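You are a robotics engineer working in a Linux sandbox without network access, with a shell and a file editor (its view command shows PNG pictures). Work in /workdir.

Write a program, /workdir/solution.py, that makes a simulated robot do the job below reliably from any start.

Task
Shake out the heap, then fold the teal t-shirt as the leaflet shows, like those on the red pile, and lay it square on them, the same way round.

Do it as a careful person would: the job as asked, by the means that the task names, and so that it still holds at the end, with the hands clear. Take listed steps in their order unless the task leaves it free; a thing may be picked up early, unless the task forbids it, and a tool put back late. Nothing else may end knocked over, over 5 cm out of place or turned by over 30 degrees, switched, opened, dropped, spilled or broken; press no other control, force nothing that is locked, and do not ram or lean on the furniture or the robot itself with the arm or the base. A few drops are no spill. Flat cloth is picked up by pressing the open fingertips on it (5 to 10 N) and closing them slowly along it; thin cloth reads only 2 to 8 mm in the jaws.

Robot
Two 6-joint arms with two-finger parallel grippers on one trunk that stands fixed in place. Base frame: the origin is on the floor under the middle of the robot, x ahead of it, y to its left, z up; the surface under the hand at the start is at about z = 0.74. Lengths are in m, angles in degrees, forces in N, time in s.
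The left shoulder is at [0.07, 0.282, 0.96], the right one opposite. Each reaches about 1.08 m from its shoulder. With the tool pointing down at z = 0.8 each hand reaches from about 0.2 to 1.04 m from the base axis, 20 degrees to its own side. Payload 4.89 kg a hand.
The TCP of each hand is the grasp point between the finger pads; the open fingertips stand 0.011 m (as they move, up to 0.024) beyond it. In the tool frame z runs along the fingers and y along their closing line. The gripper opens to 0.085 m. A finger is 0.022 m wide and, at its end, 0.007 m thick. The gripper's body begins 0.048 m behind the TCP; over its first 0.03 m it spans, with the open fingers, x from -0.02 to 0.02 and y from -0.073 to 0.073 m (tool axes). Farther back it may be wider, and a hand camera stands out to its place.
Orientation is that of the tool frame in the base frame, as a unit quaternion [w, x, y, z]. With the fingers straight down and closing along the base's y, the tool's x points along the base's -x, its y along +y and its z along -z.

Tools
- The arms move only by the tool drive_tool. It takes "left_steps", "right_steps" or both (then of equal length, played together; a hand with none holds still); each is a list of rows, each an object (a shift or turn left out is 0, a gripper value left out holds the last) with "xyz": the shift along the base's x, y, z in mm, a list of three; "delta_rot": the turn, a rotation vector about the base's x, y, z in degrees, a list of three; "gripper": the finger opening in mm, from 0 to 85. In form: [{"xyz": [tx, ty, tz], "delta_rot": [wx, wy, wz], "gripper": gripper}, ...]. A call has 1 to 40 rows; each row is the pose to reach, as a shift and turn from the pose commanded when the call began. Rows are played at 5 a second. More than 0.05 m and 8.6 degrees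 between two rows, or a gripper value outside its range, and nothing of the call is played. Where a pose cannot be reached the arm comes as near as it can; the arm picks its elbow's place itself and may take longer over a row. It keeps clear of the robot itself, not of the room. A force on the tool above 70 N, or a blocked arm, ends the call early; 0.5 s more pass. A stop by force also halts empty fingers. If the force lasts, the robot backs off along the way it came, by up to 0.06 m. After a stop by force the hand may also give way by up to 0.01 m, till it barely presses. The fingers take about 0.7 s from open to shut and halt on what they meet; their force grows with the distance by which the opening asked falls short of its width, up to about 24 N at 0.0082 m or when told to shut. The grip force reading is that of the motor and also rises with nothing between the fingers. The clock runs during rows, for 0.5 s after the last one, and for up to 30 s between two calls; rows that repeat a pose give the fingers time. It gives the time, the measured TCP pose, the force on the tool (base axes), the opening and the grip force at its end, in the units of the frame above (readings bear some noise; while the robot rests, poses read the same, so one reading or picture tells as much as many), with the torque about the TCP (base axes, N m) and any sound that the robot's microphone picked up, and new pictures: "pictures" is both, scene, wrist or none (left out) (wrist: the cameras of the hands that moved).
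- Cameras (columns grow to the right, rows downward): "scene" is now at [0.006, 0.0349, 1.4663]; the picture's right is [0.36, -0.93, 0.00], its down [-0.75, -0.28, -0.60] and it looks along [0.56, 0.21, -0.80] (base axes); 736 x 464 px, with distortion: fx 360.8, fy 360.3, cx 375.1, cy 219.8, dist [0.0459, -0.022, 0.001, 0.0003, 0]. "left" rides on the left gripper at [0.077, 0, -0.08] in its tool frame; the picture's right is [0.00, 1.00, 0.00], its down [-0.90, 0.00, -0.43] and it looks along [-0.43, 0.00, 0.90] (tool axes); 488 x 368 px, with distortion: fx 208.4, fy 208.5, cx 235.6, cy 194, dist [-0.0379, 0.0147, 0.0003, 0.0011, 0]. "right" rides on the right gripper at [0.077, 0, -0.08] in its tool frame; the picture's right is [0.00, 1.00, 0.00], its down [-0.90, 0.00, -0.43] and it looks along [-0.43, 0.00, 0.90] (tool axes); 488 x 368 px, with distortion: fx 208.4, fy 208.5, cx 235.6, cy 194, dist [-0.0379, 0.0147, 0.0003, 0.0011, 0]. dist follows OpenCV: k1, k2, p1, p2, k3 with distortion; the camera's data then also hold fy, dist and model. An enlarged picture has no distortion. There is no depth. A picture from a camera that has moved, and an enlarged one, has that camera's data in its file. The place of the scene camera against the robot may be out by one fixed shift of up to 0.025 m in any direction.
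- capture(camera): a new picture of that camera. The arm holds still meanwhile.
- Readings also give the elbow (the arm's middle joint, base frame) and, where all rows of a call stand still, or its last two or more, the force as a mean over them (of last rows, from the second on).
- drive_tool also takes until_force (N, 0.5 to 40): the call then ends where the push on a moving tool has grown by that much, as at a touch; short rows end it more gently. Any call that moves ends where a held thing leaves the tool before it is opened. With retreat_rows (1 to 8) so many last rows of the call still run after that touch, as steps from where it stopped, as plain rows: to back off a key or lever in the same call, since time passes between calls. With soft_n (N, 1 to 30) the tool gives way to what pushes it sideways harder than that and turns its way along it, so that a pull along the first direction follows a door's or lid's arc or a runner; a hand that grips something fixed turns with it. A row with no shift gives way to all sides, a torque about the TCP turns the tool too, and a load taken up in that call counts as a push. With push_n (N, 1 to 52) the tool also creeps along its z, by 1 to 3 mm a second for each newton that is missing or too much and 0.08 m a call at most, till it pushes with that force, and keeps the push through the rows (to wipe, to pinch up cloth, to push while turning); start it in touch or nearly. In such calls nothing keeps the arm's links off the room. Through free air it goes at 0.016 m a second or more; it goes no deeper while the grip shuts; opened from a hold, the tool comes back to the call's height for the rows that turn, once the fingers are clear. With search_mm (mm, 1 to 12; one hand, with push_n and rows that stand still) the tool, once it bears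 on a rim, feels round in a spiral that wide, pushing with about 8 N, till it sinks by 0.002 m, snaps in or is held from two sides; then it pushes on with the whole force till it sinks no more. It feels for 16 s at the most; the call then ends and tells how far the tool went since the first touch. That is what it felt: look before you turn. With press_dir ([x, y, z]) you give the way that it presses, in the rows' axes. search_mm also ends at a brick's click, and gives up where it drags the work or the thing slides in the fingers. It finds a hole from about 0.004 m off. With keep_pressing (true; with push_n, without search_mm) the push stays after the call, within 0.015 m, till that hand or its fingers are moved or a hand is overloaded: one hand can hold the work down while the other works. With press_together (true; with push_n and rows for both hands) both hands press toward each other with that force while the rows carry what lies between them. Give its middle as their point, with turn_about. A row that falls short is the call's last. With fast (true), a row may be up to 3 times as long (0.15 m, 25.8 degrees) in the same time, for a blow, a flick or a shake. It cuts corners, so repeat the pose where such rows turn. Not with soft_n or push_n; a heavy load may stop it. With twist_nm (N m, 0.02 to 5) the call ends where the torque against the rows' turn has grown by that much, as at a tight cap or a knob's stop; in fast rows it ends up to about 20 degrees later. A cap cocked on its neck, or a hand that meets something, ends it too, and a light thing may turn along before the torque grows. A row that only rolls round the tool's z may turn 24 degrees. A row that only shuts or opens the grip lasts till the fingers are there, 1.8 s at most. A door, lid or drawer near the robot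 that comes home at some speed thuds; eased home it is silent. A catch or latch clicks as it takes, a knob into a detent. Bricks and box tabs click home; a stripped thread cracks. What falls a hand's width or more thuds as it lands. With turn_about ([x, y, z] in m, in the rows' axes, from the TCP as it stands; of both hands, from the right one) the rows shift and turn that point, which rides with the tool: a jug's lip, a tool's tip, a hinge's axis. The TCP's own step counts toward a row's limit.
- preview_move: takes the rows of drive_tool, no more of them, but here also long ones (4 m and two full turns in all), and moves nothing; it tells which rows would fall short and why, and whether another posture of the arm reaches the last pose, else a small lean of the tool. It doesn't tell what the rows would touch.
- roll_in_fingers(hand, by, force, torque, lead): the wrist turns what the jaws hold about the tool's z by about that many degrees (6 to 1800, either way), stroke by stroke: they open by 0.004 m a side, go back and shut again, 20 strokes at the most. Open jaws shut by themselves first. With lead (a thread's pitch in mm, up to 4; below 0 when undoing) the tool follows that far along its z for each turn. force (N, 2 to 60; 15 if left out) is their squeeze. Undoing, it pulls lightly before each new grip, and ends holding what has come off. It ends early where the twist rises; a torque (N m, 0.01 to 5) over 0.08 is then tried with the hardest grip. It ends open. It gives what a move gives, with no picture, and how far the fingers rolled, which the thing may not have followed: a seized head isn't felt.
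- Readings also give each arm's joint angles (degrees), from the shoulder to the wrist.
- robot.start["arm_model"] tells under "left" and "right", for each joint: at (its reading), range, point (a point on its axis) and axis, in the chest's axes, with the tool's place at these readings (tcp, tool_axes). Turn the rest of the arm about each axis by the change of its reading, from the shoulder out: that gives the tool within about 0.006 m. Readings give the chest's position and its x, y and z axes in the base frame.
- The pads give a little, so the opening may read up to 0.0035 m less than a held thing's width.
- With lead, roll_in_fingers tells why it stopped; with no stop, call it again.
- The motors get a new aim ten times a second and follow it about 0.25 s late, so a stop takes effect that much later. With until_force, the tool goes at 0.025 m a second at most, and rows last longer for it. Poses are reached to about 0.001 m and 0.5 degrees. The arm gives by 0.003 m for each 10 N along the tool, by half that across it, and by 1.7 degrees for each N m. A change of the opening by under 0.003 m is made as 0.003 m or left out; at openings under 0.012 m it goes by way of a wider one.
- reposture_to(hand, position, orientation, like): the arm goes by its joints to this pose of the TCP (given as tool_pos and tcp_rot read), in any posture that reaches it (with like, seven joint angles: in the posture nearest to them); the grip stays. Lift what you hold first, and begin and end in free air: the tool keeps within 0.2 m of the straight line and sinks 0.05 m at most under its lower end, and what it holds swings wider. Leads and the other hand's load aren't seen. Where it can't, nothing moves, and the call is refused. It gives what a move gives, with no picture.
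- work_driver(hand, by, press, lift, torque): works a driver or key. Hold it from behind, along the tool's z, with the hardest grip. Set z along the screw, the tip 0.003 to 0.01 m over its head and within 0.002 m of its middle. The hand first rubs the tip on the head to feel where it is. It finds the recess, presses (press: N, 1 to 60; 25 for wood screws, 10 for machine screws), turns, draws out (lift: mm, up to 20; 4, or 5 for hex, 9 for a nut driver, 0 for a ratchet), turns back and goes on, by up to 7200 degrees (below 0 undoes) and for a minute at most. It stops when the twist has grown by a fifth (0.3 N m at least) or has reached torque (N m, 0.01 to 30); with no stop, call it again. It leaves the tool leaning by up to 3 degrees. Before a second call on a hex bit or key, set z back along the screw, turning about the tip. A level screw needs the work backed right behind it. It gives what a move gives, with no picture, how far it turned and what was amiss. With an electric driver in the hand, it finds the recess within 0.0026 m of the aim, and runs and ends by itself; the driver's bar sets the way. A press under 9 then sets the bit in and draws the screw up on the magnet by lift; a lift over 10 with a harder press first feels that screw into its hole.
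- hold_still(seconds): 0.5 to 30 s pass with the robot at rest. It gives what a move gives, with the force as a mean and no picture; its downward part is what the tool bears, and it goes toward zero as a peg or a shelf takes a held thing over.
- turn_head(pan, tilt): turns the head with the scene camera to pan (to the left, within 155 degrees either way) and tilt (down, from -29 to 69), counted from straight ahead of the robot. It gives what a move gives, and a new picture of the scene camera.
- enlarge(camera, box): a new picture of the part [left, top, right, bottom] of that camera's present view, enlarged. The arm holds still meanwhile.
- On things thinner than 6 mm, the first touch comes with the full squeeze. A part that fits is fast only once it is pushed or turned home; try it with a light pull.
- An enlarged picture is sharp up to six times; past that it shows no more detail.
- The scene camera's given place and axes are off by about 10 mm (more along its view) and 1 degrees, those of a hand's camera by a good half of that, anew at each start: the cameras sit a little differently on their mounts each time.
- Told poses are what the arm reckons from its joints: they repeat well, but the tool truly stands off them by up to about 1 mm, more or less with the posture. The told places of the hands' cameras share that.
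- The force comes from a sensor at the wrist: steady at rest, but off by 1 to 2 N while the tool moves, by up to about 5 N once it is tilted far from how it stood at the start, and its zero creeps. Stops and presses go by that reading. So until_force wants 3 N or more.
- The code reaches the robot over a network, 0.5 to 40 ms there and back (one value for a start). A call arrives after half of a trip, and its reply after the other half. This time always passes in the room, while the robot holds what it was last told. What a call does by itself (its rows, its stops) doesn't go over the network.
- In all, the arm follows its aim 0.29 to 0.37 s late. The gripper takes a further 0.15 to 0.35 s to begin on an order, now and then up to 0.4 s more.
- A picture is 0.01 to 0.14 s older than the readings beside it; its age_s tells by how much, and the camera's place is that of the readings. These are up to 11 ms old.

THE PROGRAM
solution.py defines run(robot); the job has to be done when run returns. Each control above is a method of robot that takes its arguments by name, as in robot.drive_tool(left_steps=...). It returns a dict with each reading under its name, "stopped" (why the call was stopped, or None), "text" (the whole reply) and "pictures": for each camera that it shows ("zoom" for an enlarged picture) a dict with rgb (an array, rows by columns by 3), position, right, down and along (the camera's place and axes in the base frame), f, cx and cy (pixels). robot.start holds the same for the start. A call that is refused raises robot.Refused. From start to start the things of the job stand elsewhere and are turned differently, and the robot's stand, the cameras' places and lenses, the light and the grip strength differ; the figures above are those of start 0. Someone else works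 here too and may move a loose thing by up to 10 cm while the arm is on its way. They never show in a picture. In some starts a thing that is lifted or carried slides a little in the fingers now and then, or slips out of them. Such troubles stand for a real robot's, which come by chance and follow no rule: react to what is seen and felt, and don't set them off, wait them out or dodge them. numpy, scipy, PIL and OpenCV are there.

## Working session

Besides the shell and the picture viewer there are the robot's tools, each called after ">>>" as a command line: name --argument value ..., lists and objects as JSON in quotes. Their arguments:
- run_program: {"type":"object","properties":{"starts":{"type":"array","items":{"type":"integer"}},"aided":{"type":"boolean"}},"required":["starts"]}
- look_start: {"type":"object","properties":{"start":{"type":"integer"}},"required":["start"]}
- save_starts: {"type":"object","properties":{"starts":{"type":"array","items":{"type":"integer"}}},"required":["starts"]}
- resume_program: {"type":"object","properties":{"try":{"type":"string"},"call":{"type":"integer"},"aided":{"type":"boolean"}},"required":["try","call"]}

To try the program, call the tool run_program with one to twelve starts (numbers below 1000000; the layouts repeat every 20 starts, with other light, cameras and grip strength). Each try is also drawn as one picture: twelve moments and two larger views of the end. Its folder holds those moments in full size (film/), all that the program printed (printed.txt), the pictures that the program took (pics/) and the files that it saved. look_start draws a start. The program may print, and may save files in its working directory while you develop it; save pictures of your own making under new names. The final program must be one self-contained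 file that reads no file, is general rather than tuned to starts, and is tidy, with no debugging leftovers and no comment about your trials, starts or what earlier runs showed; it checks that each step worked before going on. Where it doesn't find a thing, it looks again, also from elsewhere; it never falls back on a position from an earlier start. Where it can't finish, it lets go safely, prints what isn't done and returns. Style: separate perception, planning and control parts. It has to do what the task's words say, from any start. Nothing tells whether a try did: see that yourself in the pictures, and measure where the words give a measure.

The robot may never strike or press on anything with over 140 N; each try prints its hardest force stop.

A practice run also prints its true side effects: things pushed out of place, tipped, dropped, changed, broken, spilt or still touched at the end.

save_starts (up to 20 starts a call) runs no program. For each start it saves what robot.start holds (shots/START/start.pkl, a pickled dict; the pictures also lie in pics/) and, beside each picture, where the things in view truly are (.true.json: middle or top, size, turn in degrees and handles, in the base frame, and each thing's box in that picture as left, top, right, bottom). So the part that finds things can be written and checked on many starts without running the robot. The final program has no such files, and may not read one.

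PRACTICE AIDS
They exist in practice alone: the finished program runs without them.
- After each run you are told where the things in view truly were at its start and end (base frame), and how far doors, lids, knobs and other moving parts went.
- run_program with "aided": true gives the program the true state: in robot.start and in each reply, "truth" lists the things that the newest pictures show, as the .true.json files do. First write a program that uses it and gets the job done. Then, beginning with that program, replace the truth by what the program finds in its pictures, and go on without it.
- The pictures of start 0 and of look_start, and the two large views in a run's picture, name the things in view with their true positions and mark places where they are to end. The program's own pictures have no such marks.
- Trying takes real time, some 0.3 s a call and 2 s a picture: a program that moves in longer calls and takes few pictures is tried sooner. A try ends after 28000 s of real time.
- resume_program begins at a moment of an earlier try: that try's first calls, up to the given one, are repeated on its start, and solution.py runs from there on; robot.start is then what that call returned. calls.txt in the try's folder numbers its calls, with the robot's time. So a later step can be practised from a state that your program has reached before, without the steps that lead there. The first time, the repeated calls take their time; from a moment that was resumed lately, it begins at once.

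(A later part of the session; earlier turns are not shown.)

View /workdir/v/a.png

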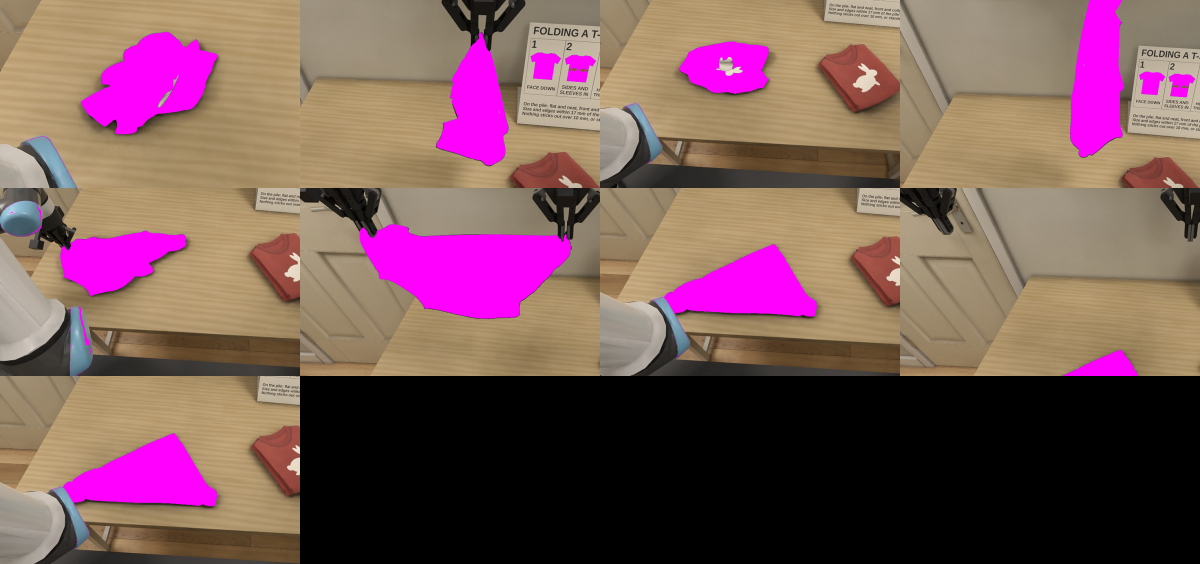

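```bash
cd /workdir && ls -la . src dev runs | head -150 && cat src/a_head.py src/b_camera.py
```

```text
.:
total 84
drwxr-xr-x 10 agent agent  4096 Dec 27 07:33 .
drwxr-xr-x 22 root  root   4096 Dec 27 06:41 ..
drwxr-xr-x  2 agent agent  4096 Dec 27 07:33 __pycache__
drwxr-xr-x  2 agent agent  4096 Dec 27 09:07 dev
drwxr-xr-x  2 agent agent  4096 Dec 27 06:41 pics
drwxr-xr-x 45 agent agent  4096 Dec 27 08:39 runs
drwxr-xr-x 22 agent agent  4096 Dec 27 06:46 shots
-rw-r--r--  1 agent agent 43406 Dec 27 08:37 solution.py
drwxr-xr-x  2 agent agent  4096 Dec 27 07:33 src
drwxr-xr-x  3 agent agent  4096 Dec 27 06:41 start0
drwxr-xr-x  2 agent agent  4096 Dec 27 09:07 v

dev:
total 96
drwxr-xr-x  2 agent agent  4096 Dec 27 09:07 .
drwxr-xr-x 10 agent agent  4096 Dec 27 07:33 ..
-rw-r--r--  1 agent agent  1257 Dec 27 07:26 c1.py
-rw-r--r--  1 agent agent  1308 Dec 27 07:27 c2.py
-rw-r--r--  1 agent agent  1523 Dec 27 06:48 e1.py
-rw-r--r--  1 agent agent  3651 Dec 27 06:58 e2.py
-rw-r--r--  1 agent agent  3173 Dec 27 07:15 e3.py
-rw-r--r--  1 agent agent 10055 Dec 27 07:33 e4.py
-rw-r--r--  1 agent agent 13392 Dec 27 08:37 e5.py
-rw-r--r--  1 agent agent  2606 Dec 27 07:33 hook.py
-rw-r--r--  1 agent agent  4658 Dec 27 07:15 lib.py
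-rw-r--r--  1 agent agent   981 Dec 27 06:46 montage.py
-rw-r--r--  1 agent agent  1295 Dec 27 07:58 p1.py
-rw-r--r--  1 agent agent   800 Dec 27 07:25 s3.py
-rw-r--r--  1 agent agent   815 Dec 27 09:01 sheet.py
-rw-r--r--  1 agent agent  1055 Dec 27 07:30 t1.py
-rw-r--r--  1 agent agent   639 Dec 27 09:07 t2.py
-rw-r--r--  1 agent agent   875 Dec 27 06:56 vis.py

runs:
total 180
drwxr-xr-x 45 agent agent 4096 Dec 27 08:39 .
drwxr-xr-x 10 agent agent 4096 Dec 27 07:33 ..
drwxr-xr-x  4 agent agent 4096 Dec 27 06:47 002_start3
drwxr-xr-x  4 agent agent 4096 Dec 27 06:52 003_start3
drwxr-xr-x  4 agent agent 4096 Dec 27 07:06 004_start0
drwxr-xr-x  4 agent agent 4096 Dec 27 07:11 004_start14
drwxr-xr-x  4 agent agent 4096 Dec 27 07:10 004_start3
drwxr-xr-x  4 agent agent 4096 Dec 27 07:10 004_start5
drwxr-xr-x  4 agent agent 4096 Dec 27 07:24 005_start1
drwxr-xr-x  4 agent agent 4096 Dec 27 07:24 005_start10
drwxr-xr-x  4 agent agent 4096 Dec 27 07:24 005_start12
drwxr-xr-x  4 agent agent 4096 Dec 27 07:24 005_start13
drwxr-xr-x  4 agent agent 4096 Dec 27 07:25 005_start14
drwxr-xr-x  4 agent agent 4096 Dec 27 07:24 005_start16
drwxr-xr-x  4 agent agent 4096 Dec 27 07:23 005_start17
drwxr-xr-x  4 agent agent 4096 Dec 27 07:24 005_start19
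drwxr-xr-x  4 agent agent 4096 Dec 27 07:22 005_start3
drwxr-xr-x  4 agent agent 4096 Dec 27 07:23 005_start5
drwxr-xr-x  4 agent agent 4096 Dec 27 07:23 005_start6
drwxr-xr-x  4 agent agent 4096 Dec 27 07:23 005_start8
drwxr-xr-x  4 agent agent 4096 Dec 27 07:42 006_start0
drwxr-xr-x  4 agent agent 4096 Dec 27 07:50 006_start10
drwxr-xr-x  4 agent agent 4096 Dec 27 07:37 006_start11
drwxr-xr-x  4 agent agent 4096 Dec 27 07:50 006_start12
drwxr-xr-x  4 agent agent 4096 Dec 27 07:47 006_start13
drwxr-xr-x  4 agent agent 4096 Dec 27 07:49 006_start16
drwxr-xr-x  4 agent agent 4096 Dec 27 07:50 006_start17
drwxr-xr-x  4 agent agent 4096 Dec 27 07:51 006_start19
drwxr-xr-x  4 agent agent 4096 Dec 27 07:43 006_start2
drwxr-xr-x  4 agent agent 4096 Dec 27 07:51 006_start3
drwxr-xr-x  4 agent agent 4096 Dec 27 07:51 006_start5
drwxr-xr-x  4 agent agent 4096 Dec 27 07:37 006_start7
drwxr-xr-x  4 agent agent 4096 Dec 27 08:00 007_start3
drwxr-xr-x  4 agent agent 4096 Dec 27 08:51 008_start0
drwxr-xr-x  4 agent agent 4096 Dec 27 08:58 008_start10
drwxr-xr-x  4 agent agent 4096 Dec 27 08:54 008_start11
drwxr-xr-x  4 agent agent 4096 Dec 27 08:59 008_start12
drwxr-xr-x  4 agent agent 4096 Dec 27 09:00 008_start13
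drwxr-xr-x  4 agent agent 4096 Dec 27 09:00 008_start16
drwxr-xr-x  4 agent agent 4096 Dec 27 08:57 008_start17
drwxr-xr-x  4 agent agent 4096 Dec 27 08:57 008_start2
drwxr-xr-x  4 agent agent 4096 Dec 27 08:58 008_start3
drwxr-xr-x  4 agent agent 4096 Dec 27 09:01 008_start5
drwxr-xr-x  4 agent agent 4096 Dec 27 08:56 008_start6
drwxr-xr-x  4 agent agent 4096 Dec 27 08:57 008_start7

src:
total 48
drwxr-xr-x  2 agent agent  4096 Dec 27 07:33 .
drwxr-xr-x 10 agent agent  4096 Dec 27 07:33 ..
-rw-r--r--  1 agent agent  2297 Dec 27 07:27 a_head.py
-rw-r--r--  1 agent agent  4706 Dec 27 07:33 b_camera.py
-rw-r--r--  1 agent agent 11874 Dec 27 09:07 c_perceive.py
-rw-r--r--  1 agent agent  4638 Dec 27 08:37 d_plan.py
-rw-r--r--  1 agent agent  5238 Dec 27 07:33 e_control.py
"""Shake out a teal t-shirt, fold it as the leaflet shows and lay it on the red pile."""
import math
from dataclasses import dataclass, replace

import cv2
import numpy as np
from scipy import ndimage, optimize, spatial
from scipy.spatial.transform import Rotation

HANDS = ("left", "right")
TABLE_Z = 0.74
TIP = 0.024  # from the TCP to the ends of nearly shut fingers
UP = np.array([0.0, 0.0, 1.0])


class Trouble(Exception):
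    """A step cannot be finished; the text says what is not done."""


# ---------------------------------------------------------------- geometry

def unit(v):
    v = np.asarray(v, float)
    return v / np.linalg.norm(v)


def azimuth(v):
    return math.degrees(math.atan2(v[1], v[0]))


def heading(angle):
    return np.array([math.cos(math.radians(angle)), math.sin(math.radians(angle))])


def left_of(v):
    return np.array([-v[1], v[0]])


def wrap(angle, centre=0.0, period=360.0):
    return (angle - centre + period / 2) % period - period / 2 + centre


def at_height(xy, z):
    return np.array([xy[0], xy[1], z], float)


def attitude(yaw=0.0, lean=0.0, toward=0.0):
    """Fingers down, turned by yaw, then the wrist leant by `lean` toward an azimuth."""
    tilt = Rotation.from_rotvec(math.radians(lean) * at_height(left_of(heading(toward)), 0))
    return tilt * Rotation.from_euler("z", yaw, degrees=True) * Rotation.from_quat([0, 1, 0, 0])


@dataclass(frozen=True)
class Frame:
    """A place and a heading on the table; u runs along the heading and v to its left."""
    origin: np.ndarray
    angle: float

    def turn(self, uv):
        u = heading(self.angle)
        return np.asarray(uv, float) @ np.array([u, left_of(u)])

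    def world(self, uv):
        return self.origin + self.turn(uv)

    def local(self, xy):
        u = heading(self.angle)
        return (np.asarray(xy, float)[..., :2] - self.origin) @ np.array([u, left_of(u)]).T


@dataclass(frozen=True)
class Pose:
    """Where the fingertips are and how the tool stands; `grip` is an opening in mm or None."""
    tip: np.ndarray
    rot: Rotation
    grip: float = None

    @property
    def tcp(self):
        return self.tip - self.rot.apply([0, 0, TIP])

    def moved(self, shift, grip=None):
        return Pose(self.tip + np.asarray(shift, float), self.rot, grip)


# ---------------------------------------------------------------- perception: cameras

class View:
    """One picture with its camera, set right by a mount error (shift and rotation vector)."""

    def __init__(self, picture, error=np.zeros(6)):
        self.picture = picture
        self.rgb = picture["rgb"]
        self.position = np.asarray(picture["position"], float) + error[:3]
        axes = np.array([picture[key] for key in ("right", "down", "along")], float)
        self.axes = Rotation.from_rotvec(error[3:]).apply(axes)
        self.focal = np.array([picture["f"], picture.get("fy", picture["f"])], float)
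        self.centre = np.array([picture["cx"], picture["cy"]], float)
        self.dist = np.asarray(picture.get("dist", np.zeros(5)), float)

    def project(self, points):
        d = (np.asarray(points, float) - self.position) @ self.axes.T
        depth = np.maximum(d[..., 2], 1e-3)
        x, y = np.clip(d[..., 0] / depth, -1.6, 1.6), np.clip(d[..., 1] / depth, -1.6, 1.6)
        k1, k2, p1, p2, k3 = self.dist
        r2 = x * x + y * y
        gain = 1 + r2 * (k1 + r2 * (k2 + r2 * k3))
        bent = np.stack([x * gain + 2 * p1 * x * y + p2 * (r2 + 2 * x * x),
                         y * gain + p1 * (r2 + 2 * y * y) + 2 * p2 * x * y], -1)
        return self.centre + self.focal * bent

    def rays(self, pixels):
        flat = ((np.asarray(pixels, float) - self.centre) / self.focal).reshape(-1, 1, 2)
        flat = cv2.undistortPoints(flat, np.eye(3), self.dist)[:, 0]
        return np.c_[flat, np.ones(len(flat))] @ self.axes

    def on_plane(self, pixels, z):
        rays = self.rays(pixels)
        return (self.position + rays * ((z - self.position[2]) / rays[:, 2:]))[:, :2]

    def box_around(self, points):
        pixels = self.project(points)
        size = np.array(self.rgb.shape[1::-1]) - 1
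        low = np.clip(pixels.min(0), 0, size - 24)
        high = np.clip(pixels.max(0), low + 24, size)
        return [int(v) for v in (*low, *high)]


def fingertip_corners(pose):
    """The corners of the end of two shut fingers."""
    return pose.tip + pose.rot.apply([[x, y, z] for x in (-0.011, 0.011)
                                      for y in (-0.0065, 0.0065) for z in (-0.008, 0)])


def tip_marks(pixels, along):
    """How far an outline reaches along a direction, and its middle across it."""
    across = pixels @ left_of(along)
    return np.array([(pixels @ along).max(), (across.min() + across.max()) / 2])


def find_fingertip(view, pose):
    """The direction of the shut black fingers in a picture and their tip's marks, or None."""
    tip, back = view.project([pose.tip, pose.tip - pose.rot.apply([0, 0, 0.01])])
    along, per_cm = unit(tip - back), np.linalg.norm(tip - back)
    rgb = cv2.GaussianBlur(view.rgb, (0, 0), 1.0).astype(float)
    bright, chroma = rgb.max(2), np.ptp(rgb, axis=2)
    dark = (bright < 0.58 * np.percentile(bright, 70)) & (chroma < 0.32 * bright + 6)
    dark = ndimage.binary_opening(ndimage.binary_closing(dark, iterations=2), iterations=2)
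    labels, count = ndimage.label(dark)
    if not count:
        return None
    pixels = np.argwhere(labels == 1 + np.argmax(np.bincount(labels.ravel())[1:]))[:, ::-1].astype(float)
    pixels = pixels[np.linalg.norm(pixels - tip, axis=1) < 7 * per_cm]
    if len(pixels) < per_cm ** 2:
        return None
    depth = (pixels @ along).max() - pixels @ along
    end = pixels[depth < np.ptp(view.project(fingertip_corners(pose)) @ along)]
    width = np.ptp(end @ left_of(along))
    expected = np.ptp(view.project(fingertip_corners(pose)) @ left_of(along))
    return (along, tip_marks(end, along)) if 0.7 < width / expected < 1.35 else None


def fit_mount_error(sightings):
    """The camera error that explains (picture, pose, direction, marks) of fingertips."""
    def misses(error, chosen):
        out = []
        for picture, pose, along, marks in chosen:
            view = View(picture, error)
            per_mm = view.focal[0] * 0.001 / np.linalg.norm(pose.tip - view.position)
            out.append((tip_marks(view.project(fingertip_corners(pose)), along) - marks) / per_mm)
        return np.ravel(out)

    def solve(chosen):
        return optimize.least_squares(
            lambda error: np.r_[error[:3] / 0.02, error[3:] / math.radians(1.0), misses(error, chosen)],
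            np.zeros(6), x_scale=0.01)

    best = solve(sightings)
    while len(sightings) > 3 and np.abs(misses(best.x, sightings)).max() > 1.5:
        subsets = [sightings[:k] + sightings[k + 1:] for k in range(len(sightings))]
        best, sightings = min(((solve(subset), subset) for subset in subsets), key=lambda found: found[0].cost)
    return best.x
```

```bash
cd /workdir && cat src/c_perceive.py
```

```text
# ---------------------------------------------------------------- perception: things on the table

# The t-shirt's pattern: u from the hem to the collar, v to the left.
HALF_PATTERN = {"hem": (0.0, 0.166), "armpit": (0.259, 0.166), "cuff": (0.247, 0.207),
                "tip": (0.335, 0.26), "shoulder": (0.41, 0.135), "neck": (0.448, 0.055),
                "nape": (0.433, 0.025)}
FOLD_V = 0.09  # half the width of the folded shirt


def pattern(folded=()):
    """The outline's corners by (name, side), with the sides in `folded` (+1 left, -1 right) turned in."""
    def half(side):
        points = dict(HALF_PATTERN)
        if side in folded:
            points = {"hem": (0.0, FOLD_V), "armpit": (0.259, FOLD_V), "shoulder": (0.43, FOLD_V),
                      "neck": points["neck"], "nape": points["nape"]}
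        return [((name, side), np.array([u, side * v])) for name, (u, v) in points.items()]

    return dict(half(-1) + half(1)[::-1])


def resample(polygon, step=0.003):
    ring = np.vstack([polygon, polygon[:1]])
    run = np.r_[0, np.cumsum(np.linalg.norm(np.diff(ring, axis=0), axis=1))]
    at = np.arange(0, run[-1], step)
    return np.c_[np.interp(at, run, ring[:, 0]), np.interp(at, run, ring[:, 1])]


def area_of(polygon):
    return cv2.contourArea(np.asarray(polygon, np.float32))


def smooth_rgb(view):
    return [channel.astype(float) for channel in cv2.split(cv2.GaussianBlur(view.rgb, (0, 0), 0.8))]


def teal_mask(view):
    r, g, b = smooth_rgb(view)
    bluish = (g > 1.12 * r + 3) & (b > 0.95 * r) & (b < 1.25 * g)
    if not bluish.any():
        return bluish
    return bluish & (b < 1.13 * np.percentile(b[bluish] / g[bluish], 40) * g + 2)


def red_mask(view):
    r, g, b = smooth_rgb(view)
    return (r > 1.6 * g + 4) & (b > 0.62 * g) & (r > 1.5 * b)


def blobs(view, mask, z, least_area):
    """The outlines of a mask's patches on the level plane z, largest first."""
    mask = ndimage.binary_opening(mask, iterations=1)
    contours = cv2.findContours(mask.astype(np.uint8), cv2.RETR_EXTERNAL, cv2.CHAIN_APPROX_NONE)[0]
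    outlines = [view.on_plane(c[:, 0], z) for c in contours
                if len(c) > 20 and (view.rays(c[:, 0])[:, 2] < -0.15).all()]
    outlines = sorted((o for o in outlines if area_of(o) > least_area), key=area_of, reverse=True)
    return [resample(o) for o in outlines]


def print_area(view, outline, z):
    """How much white print shows inside an outline, in square metres."""
    inside = np.zeros(view.rgb.shape[:2], np.uint8)
    cv2.fillPoly(inside, [view.project(np.c_[outline, np.full(len(outline), z)]).astype(np.int32)], 1)
    inside = ndimage.binary_erosion(inside, iterations=3)
    if not inside.any():
        return 0.0
    r, g, b = smooth_rgb(view)
    dimmest = np.minimum(np.minimum(r, g), b)
    white = inside & (dimmest > 1.8 * np.median(dimmest[inside]) + 15) & (dimmest > 0.72 * np.maximum(r, g))
    return area_of(outline) * white.sum() / inside.sum()


@dataclass
class Table:
    near: float
    far: float
    left: float
    leaflet: np.ndarray  # outline of what the leaflet covers or hides
    width: float = 1.2

    def margin(self, xy):
        """How far points lie inside the table's edges."""
        x, y = np.asarray(xy, float)[..., 0], np.asarray(xy, float)[..., 1]
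        return np.min([x - self.near, self.far - x, self.left - y, y - self.left + self.width], axis=0)


def find_table(view):
    """The table's near, far and left edges are the first long straight steps in colour."""
    step = 0.004
    xs, ys = np.arange(0.08, 1.2, step), np.arange(-1.0, 0.9, step)
    grid = np.stack([*np.meshgrid(xs, ys, indexing="ij"), np.full((len(xs), len(ys)), TABLE_Z)], -1)
    pixels = view.project(grid).astype(np.float32)
    top = cv2.remap(cv2.GaussianBlur(view.rgb, (0, 0), 0.7), pixels[..., 0], pixels[..., 1],
                    cv2.INTER_LINEAR, borderMode=cv2.BORDER_REPLICATE).astype(float) + 4
    tint = np.log(top[..., 0] / top[..., 2])
    colour = np.dstack([np.log(top.mean(2)), 3 * tint, 5 * np.log(top[..., 0] / top[..., 1])])
    cloth = (top[..., 1] > 1.05 * top[..., 0]) & (top[..., 1] > 0.9 * top[..., 2]) | (top[..., 0] > 1.6 * top[..., 1])
    cloth = ndimage.binary_dilation(cloth, iterations=5)

    def span(values, low, high):
        return slice(*np.searchsorted(values, [low, high]))

    def edge(axis, along, search):
        change = np.linalg.norm(np.roll(colour, 2, axis) - np.roll(colour, -2, axis), axis=2)
        change = np.ma.masked_array(change, cloth)
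        change = change[:, along] if axis == 0 else change[along].T
        profile = np.ma.median(change, axis=1).filled(0)
        values = xs if axis == 0 else ys
        order = np.arange(len(values))[span(values, *sorted(search))][::1 if search[0] < search[1] else -1]
        first = np.argmax(profile[order] > 0.5 * min(profile[order].max(), 0.7))
        return values[order[first + np.argmax(profile[order[first:first + 3]])]]

    near = edge(0, span(ys, -0.3, 0.3), (0.5, 0.1))
    far = edge(0, span(ys, 0.0, 0.35), (near + 0.45, 1.18))
    left = edge(1, span(xs, near + 0.1, far - 0.05), (0.3, 0.88))
    on_table = np.zeros(tint.shape, bool)
    on_table[span(xs, near + 0.2, far - 0.02), span(ys, -0.6, left - 0.02)] = True
    wood = np.median(tint[on_table & ~cloth])
    pale = on_table & (tint < wood - 0.17) & (top[..., 0] > 0.92 * top[..., 1])
    labels, count = ndimage.label(ndimage.binary_opening(pale, iterations=2))
    sizes = np.bincount(labels[xs > near + 0.45].ravel(), minlength=count + 1)[1:]
    leaflet = np.zeros((0, 2))
    if count and sizes.max() * step ** 2 > 0.01:
        points = grid[labels == 1 + np.argmax(sizes)][:, :2]
        leaflet = resample(points[spatial.ConvexHull(points).vertices], 0.01)
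    return Table(near, far, left, leaflet)


@dataclass
class Fit:
    """The pattern laid over an outline: as a whole (frame) and corner by corner."""
    frame: Frame
    corners: dict
    misfit: float  # the gap between outline and rigid pattern that 97 % of both stay under
    cover: float   # the outline's area over the pattern's


def rigid_fit(source, target):
    a, b = source - source.mean(0), target - target.mean(0)
    angle = math.degrees(math.atan2((a[:, 0] * b[:, 1] - a[:, 1] * b[:, 0]).sum(), (a * b).sum()))
    return Frame(target.mean(0) - Frame(np.zeros(2), angle).world(source.mean(0)), angle)


def fit_pattern(outline, shape, angles):
    """Fits a pattern to an outline, trying each of the given headings."""
    corners = np.array(list(shape.values()))
    model = resample(corners)
    model_tree, outline_tree = spatial.cKDTree(model), spatial.cKDTree(outline)
    best = None
    for angle in angles:
        frame = Frame(outline.mean(0) - Frame(np.zeros(2), angle).world(model.mean(0)), angle)
        for _ in range(25):
            gap_out, to_model = model_tree.query(frame.local(outline))
            gap_in, to_outline = outline_tree.query(frame.world(model))
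            gaps = np.r_[gap_out, gap_in]
            close = gaps < max(0.004, 3 * np.median(gaps))
            frame = rigid_fit(np.vstack([model[to_model], model])[close],
                              np.vstack([outline, outline[to_outline]])[close])
        score = np.minimum(gaps, 0.03).mean()
        if best is None or score < best[0]:
            best = (score, frame, np.percentile(gaps, 97))
    _, frame, misfit = best
    bent = bend_to_outline(frame.world(corners), outline)
    return Fit(frame, dict(zip(shape, bent)), misfit, area_of(outline) / area_of(corners))


def bend_to_outline(rigid, outline):
    """Lets a polygon's corners give way until its sides lie on the outline."""
    count = len(rigid)
    following = (np.arange(count) + 1) % count
    sides = np.kron(np.eye(count)[following] - np.eye(count), np.eye(2))
    corners, rows = rigid, np.arange(len(outline))
    for reach in (0.03, 0.02, 0.012, 0.008, 0.008):
        edges = corners[following] - corners
        share = np.clip(((outline[:, None] - corners) * edges).sum(2) / (edges ** 2).sum(1), 0, 1)
        gaps = np.linalg.norm(corners + share[..., None] * edges - outline[:, None], axis=2)
        k = gaps.argmin(1)
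        normals = edges[k][:, ::-1] * [1, -1] / np.linalg.norm(edges[k], axis=1)[:, None]
        weight = (gaps[rows, k] < reach)[:, None]
        data = np.zeros((len(outline), count, 2))
        data[rows, k] = normals * (1 - share[rows, k])[:, None]
        data[rows, following[k]] = normals * share[rows, k][:, None]
        matrix = np.vstack([data.reshape(len(outline), -1) * weight, 0.3 * sides, 0.02 * np.eye(2 * count)])
        wanted = np.r_[(normals * outline * weight).sum(1), 0.3 * sides @ rigid.ravel(), 0.02 * rigid.ravel()]
        corners = np.linalg.lstsq(matrix, wanted, rcond=None)[0].reshape(-1, 2)
    return corners


def find_hem(outline):
    """The frame of a hem that lies free, with both side seams square to it, or None."""
    polygon = cv2.approxPolyDP(outline.astype(np.float32), 0.014, True)[:, 0].astype(float)
    for start, end in zip(polygon, np.roll(polygon, -1, axis=0)):
        if not 0.2 < np.linalg.norm(end - start) < 0.37:
            continue
        middle = (start + end) / 2
        inward = left_of(end - start) * np.sign(left_of(end - start) @ (outline.mean(0) - middle))
        frame = Frame(middle, azimuth(inward))
        u, v = frame.local(outline).T
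        along = (np.abs(u) < 0.03) & (np.abs(v) < 0.1)
        slope, offset = np.polyfit(v[along], u[along], 1)
        frame = Frame(frame.world([offset, 0]), frame.angle - math.degrees(math.atan(slope)))
        u, v = frame.local(outline).T
        seams = [v[(u > 0.045) & (u < 0.14) & (side * v > 0)] for side in (1, -1)]
        if u.min() < -0.025 or min(map(len, seams)) < 20 or max(map(np.std, seams)) > 0.008:
            continue
        left, right = map(np.median, seams)
        if abs(left - right - 2 * HALF_PATTERN["hem"][1]) < 0.035:
            return Frame(frame.world([0, (left + right) / 2]), frame.angle)
    return None


@dataclass
class Box:
    """A folded shirt's rectangle; its frame lies in the middle and heads for the collar."""
    frame: Frame
    length: float
    width: float


def fit_box(outline, angle):
    """The rectangle whose sides lie on an outline's, with a heading near the given one."""
    def sides_at(trial):
        frame = Frame(outline.mean(0), trial)
        uv = frame.local(outline)
        uv_mid = (uv.min(0) + uv.max(0)) / 2
        off, half = uv - uv_mid, np.ptp(uv, axis=0) / 2
        middle = np.abs(off) < 0.7 * half
        groups = [uv[middle[:, 1] & (off[:, 0] < 0), 0], uv[middle[:, 0] & (off[:, 1] < 0), 1],
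                  uv[middle[:, 0] & (off[:, 1] > 0), 1]]
        if min(len(g) for g in groups) < 3:
            return math.inf, frame, (*uv.min(0), *uv.max(0)[::-1])
        rough = sum(np.abs(g - np.median(g)).sum() for g in groups) / sum(len(g) for g in groups)
        return rough, frame, (*(np.median(g) for g in groups), np.percentile(uv[:, 0], 98))

    _, frame, (back, right, left, front) = min((sides_at(angle + d) for d in np.arange(-25, 25.1, 0.5)),
                                               key=lambda found: found[0])
    middle = frame.world([(back + front) / 2, (right + left) / 2])
    return Box(Frame(middle, frame.angle), front - back, left - right)


def collar_heading(outline):
    """Of a folded shirt's four sides, the collar's is the one that is scalloped."""
    angle = cv2.minAreaRect(outline.astype(np.float32))[2]

    def scallop(trial):
        uv = Frame(outline.mean(0), trial).local(outline)
        uv = uv - (uv.min(0) + uv.max(0)) / 2
        front = uv[uv[:, 0] > 0]
        return front[:, 0].max() - np.median(front[np.abs(front[:, 1]) < 0.025, 0]) + 0.2 * np.ptp(uv[:, 0])

    return wrap(max((angle + 90 * k for k in range(4)), key=scallop))
```

```bash
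cd /workdir && cat src/d_plan.py src/e_control.py
```

```text
# ---------------------------------------------------------------- planning

SIDE = {"left": 1, "right": -1}
ARM_BASE = {hand: np.array([0.06, 0.42 * side]) for hand, side in SIDE.items()}
FULL_STRETCH = 0.803
REST = {"left": Pose(np.array([0.42, 0.56, 1.08]), attitude()),
        "right": Pose(np.array([0.40, -0.52, 1.08]), attitude())}
SHOW_FINGERS = [((0.62, 0.36, 0.91), (0.38, -0.30, 0.91)), ((0.38, 0.34, 0.91), (0.36, -0.08, 0.91)),
                ((0.56, 0.34, 1.12), (0.64, 0.02, 0.91))]


def other(hand):
    return HANDS[1 - HANDS.index(hand)]


def arm_needs(hand, pose):
    """How far the arm has to stretch for a pose (m) and how its last joint stands (degrees)."""
    along = pose.rot.apply([0, 0, 1])
    wrist = pose.tcp - 0.242 * along - at_height(ARM_BASE[hand], 0.96)
    offset = math.degrees(math.asin(min(1.0, 0.134 / np.hypot(*wrist[:2]))))
    out = at_height(heading(azimuth(wrist) + SIDE[hand] * offset), 0)
    link = unit(np.cross(along, at_height(left_of(out), 0)))
    end = wrist - 0.1 * link
    back = pose.rot.apply([-1, 0, 0])
    return math.hypot(end @ out, end[2]), math.degrees(math.atan2(np.cross(back, link) @ along, back @ link))


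def within_reach(hand, pose):
    """The same fingertips, with the wrist leant toward the arm's base as little as it takes."""
    toward = azimuth(ARM_BASE[hand] - pose.tip[:2])
    for lean in range(0, 61, 5):
        leant = replace(pose, rot=attitude(0, lean, toward) * attitude().inv() * pose.rot)
        if arm_needs(hand, leant)[0] < FULL_STRETCH:
            break
    return leant


def showing_pose(hand, spot, eye):
    """Shut fingers at a spot, turned so that the head camera sees their tips from the side."""
    ray = spot - eye
    steep = math.degrees(math.atan2(np.hypot(*ray[:2]), -ray[2]))
    return Pose(spot, attitude(azimuth(ray) - 90 * SIDE[hand], max(0.0, 60 - steep), azimuth(ray)), 0)


def jaw_yaw(hand, spot, closing, prefer=None):
    """The yaw that shuts the jaws along `closing`, with the hand camera toward the arm's base."""
    return wrap(azimuth(closing) - 90, azimuth(spot[:2] - ARM_BASE[hand]) if prefer is None else prefer, 180)


@dataclass
class Grasp:
    """A pinch at the cloth's edge: a point of the edge, the way out of the cloth, and the jaws."""
    edge: np.ndarray
    outward: np.ndarray
    width: float = 0.030
    rim: float = 0.006  # cloth left under the outer fingertip
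    yaw: float = 0.0

    @property
    def spot(self):
        return self.edge - self.outward * (self.rim + self.width / 2)

    @property
    def held(self):
        """The point of the cloth that comes under the inner fingertip."""
        return self.edge - self.outward * (self.rim + self.width)

    def pose(self, z):
        return Pose(at_height(self.spot, z), attitude(self.yaw), self.width * 1000)


@dataclass
class Scoop:
    """A grip on a folded edge by its faces: the lower finger slides under it along the table."""
    edge: np.ndarray
    outward: np.ndarray
    yaw: float
    lean: float = 45.0
    opening: float = 0.06

    def pose(self, inside, height):
        """The pose with the lower fingertip `inside` the edge and `height` over the table."""
        slant = math.radians(self.lean)
        rot = attitude(self.yaw, self.lean, azimuth(self.outward))
        up = at_height(-self.outward * math.cos(slant), math.sin(slant))
        corner = at_height(self.edge - self.outward * inside, TABLE_Z + height)
        shorter = 0.013 * (self.opening / 0.085) ** 2.2
        return Pose(corner + up * (self.opening / 2 + 0.007) + rot.apply([0, 0, shorter]), rot, self.opening * 1000)


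FOLD_ARC = [(0.15, 0.30, 0.0), (0.35, 0.62, 0.2), (0.5, 0.75, 0.45), (0.7, 0.60, 0.7), (0.88, 0.30, 0.9), (1.0, 0.0, 1.0)]


def fold_way(grasp, across, flap, travel, lean, height):
    """Carries a pinched flap over its fold line; the jaws turn to the mirror image of their line."""
    mirrored = grasp.outward - 2 * (grasp.outward @ across) * across
    turn = wrap(azimuth(mirrored) - azimuth(grasp.outward), 0, 180)
    return [Pose(at_height(grasp.spot + across * travel * share, TABLE_Z + rise * flap + height * share),
                 attitude(grasp.yaw + turn * share, lean * tilt, azimuth(mirrored)), 0)
            for share, rise, tilt in FOLD_ARC]


def release_way(pose, onward, opening):
    """Opens a little and strokes on over the tab that was held, so that it falls flat."""
    return [pose.moved([0, 0, 0], opening), pose.moved(at_height(0.02 * onward, 0.006), opening),
            pose.moved(at_height(0.045 * onward, 0.016), opening), pose.moved(at_height(0.045 * onward, 0.07), opening)]


# ---------------------------------------------------------------- control

class Arms:
    """Moves the two hands through poses given in the base frame."""

    def __init__(self, robot):
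        self.robot = robot
        self.reading = robot.start

    def pose(self, hand):
        w, x, y, z = self.reading[hand + "_tcp_rot"]
        rot = Rotation.from_quat([x, y, z, w])
        return Pose(np.array(self.reading[hand + "_tool_pos"]) + rot.apply([0, 0, TIP]), rot)

    def opening(self, hand):
        return self.reading[hand + "_opening"] * 1000

    def holds(self, hand):
        return 0.6 < self.opening(hand) < 30

    def _steps(self, tracks):
        steps = {}
        for hand, track in tracks.items():
            now, rows = self.pose(hand), []
            for pose in track:
                rows.append({"xyz": ((pose.tcp - now.tcp) * 1000).tolist(),
                             "delta_rot": (pose.rot * now.rot.inv()).as_rotvec(degrees=True).tolist()})
                if pose.grip is not None:
                    rows[-1]["gripper"] = float(pose.grip)
            steps[hand + "_steps"] = rows
        return steps

    def play(self, tracks, **options):
        """Plays one pose a row; False if the robot stopped early."""
        for first in range(0, len(next(iter(tracks.values()))), 40):
            part = {hand: track[first:first + 40] for hand, track in tracks.items()}
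            self.reading = self.robot.drive_tool(**self._steps(part), **options)
            if self.reading["stopped"]:
                return False
        return True

    def tracks(self, ways, stride, twist):
        """Rows that lead the hands together through their waypoints in even steps."""
        now = {hand: self.pose(hand) for hand in ways}
        tracks = {hand: [] for hand in ways}
        for goals in zip(*ways.values()):
            goals = dict(zip(ways, goals))
            turns = {hand: (goals[hand].rot * now[hand].rot.inv()).as_rotvec() for hand in ways}
            count = max(1, *(math.ceil(max(np.linalg.norm(goals[hand].tcp - now[hand].tcp) / stride,
                                           math.degrees(np.linalg.norm(turns[hand])) / twist) - 1e-6)
                             for hand in ways))
            for hand, goal in goals.items():
                for share in np.arange(1, count + 1) / count:
                    tracks[hand].append(Pose(now[hand].tip + share * (goal.tip - now[hand].tip),
                                             Rotation.from_rotvec(share * turns[hand]) * now[hand].rot, goal.grip))
            now = goals
        return tracks

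    def move(self, ways, speed=0.2):
        """Goes through waypoints at about `speed` m/s; True if the last ones were reached."""
        ways = {hand: way if isinstance(way, list) else [way] for hand, way in ways.items()}
        fast = speed > 0.225
        tracks = self.tracks(ways, speed / 5, 20.0 if fast else 8.0)
        return self.play(tracks, fast=fast) and all(self.is_at(hand, way[-1]) for hand, way in ways.items())

    def is_at(self, hand, goal):
        now = self.pose(hand)
        return np.linalg.norm(now.tip - goal.tip) < 0.012 and (now.rot * goal.rot.inv()).magnitude() < 0.1

    def pinch(self, widths, force):
        """Presses the open fingertips on the cloth and shuts them along it."""
        tracks = {hand: [replace(self.pose(hand), grip=grip) for grip in (width, width, 0)]
                  for hand, width in widths.items()}
        self.play(tracks, push_n=force, press_dir=[0, 0, -1])
        return all(self.holds(hand) for hand in widths)

    def set_grip(self, hands, opening):
        self.play({hand: [replace(self.pose(hand), grip=opening)] for hand in hands})


class Eyes:
    """The head camera, calibrated on the robot's own fingertips."""

    def __init__(self, robot):
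        self.robot = robot
        self.error = np.zeros(6)
        self.wide = None

    def aim(self, pan, tilt):
        self.wide = self.robot.turn_head(pan=pan, tilt=tilt)["pictures"]["scene"]

    def whole(self):
        return View(self.robot.capture(camera="scene")["pictures"]["scene"], self.error)

    def around(self, points):
        box = View(self.wide, self.error).box_around(points)
        return View(self.robot.enlarge(camera="scene", box=box)["pictures"]["zoom"], self.error)

    def near(self, centre, radius, z=TABLE_Z):
        return self.around([at_height(np.asarray(centre)[:2] + radius * heading(a), z) for a in range(0, 360, 45)])

    def calibrate(self, arms):
        sightings = []
        for spots in SHOW_FINGERS:
            poses = {hand: showing_pose(hand, np.array(spot), self.wide["position"]) for hand, spot in zip(HANDS, spots)}
            arms.move(poses, speed=0.6)
            arms.set_grip(HANDS, 0)
            for hand in HANDS:
                pose = arms.pose(hand)
                view = self.around(pose.tip + 0.07 * np.vstack([np.eye(3), -np.eye(3)]))
                found = find_fingertip(view, pose)
                if found:
                    sightings.append((view.picture, pose, *found))
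        if len(sightings) < 3:
            raise Trouble("the head camera does not see the fingertips")
        self.error = fit_mount_error(sightings)
```

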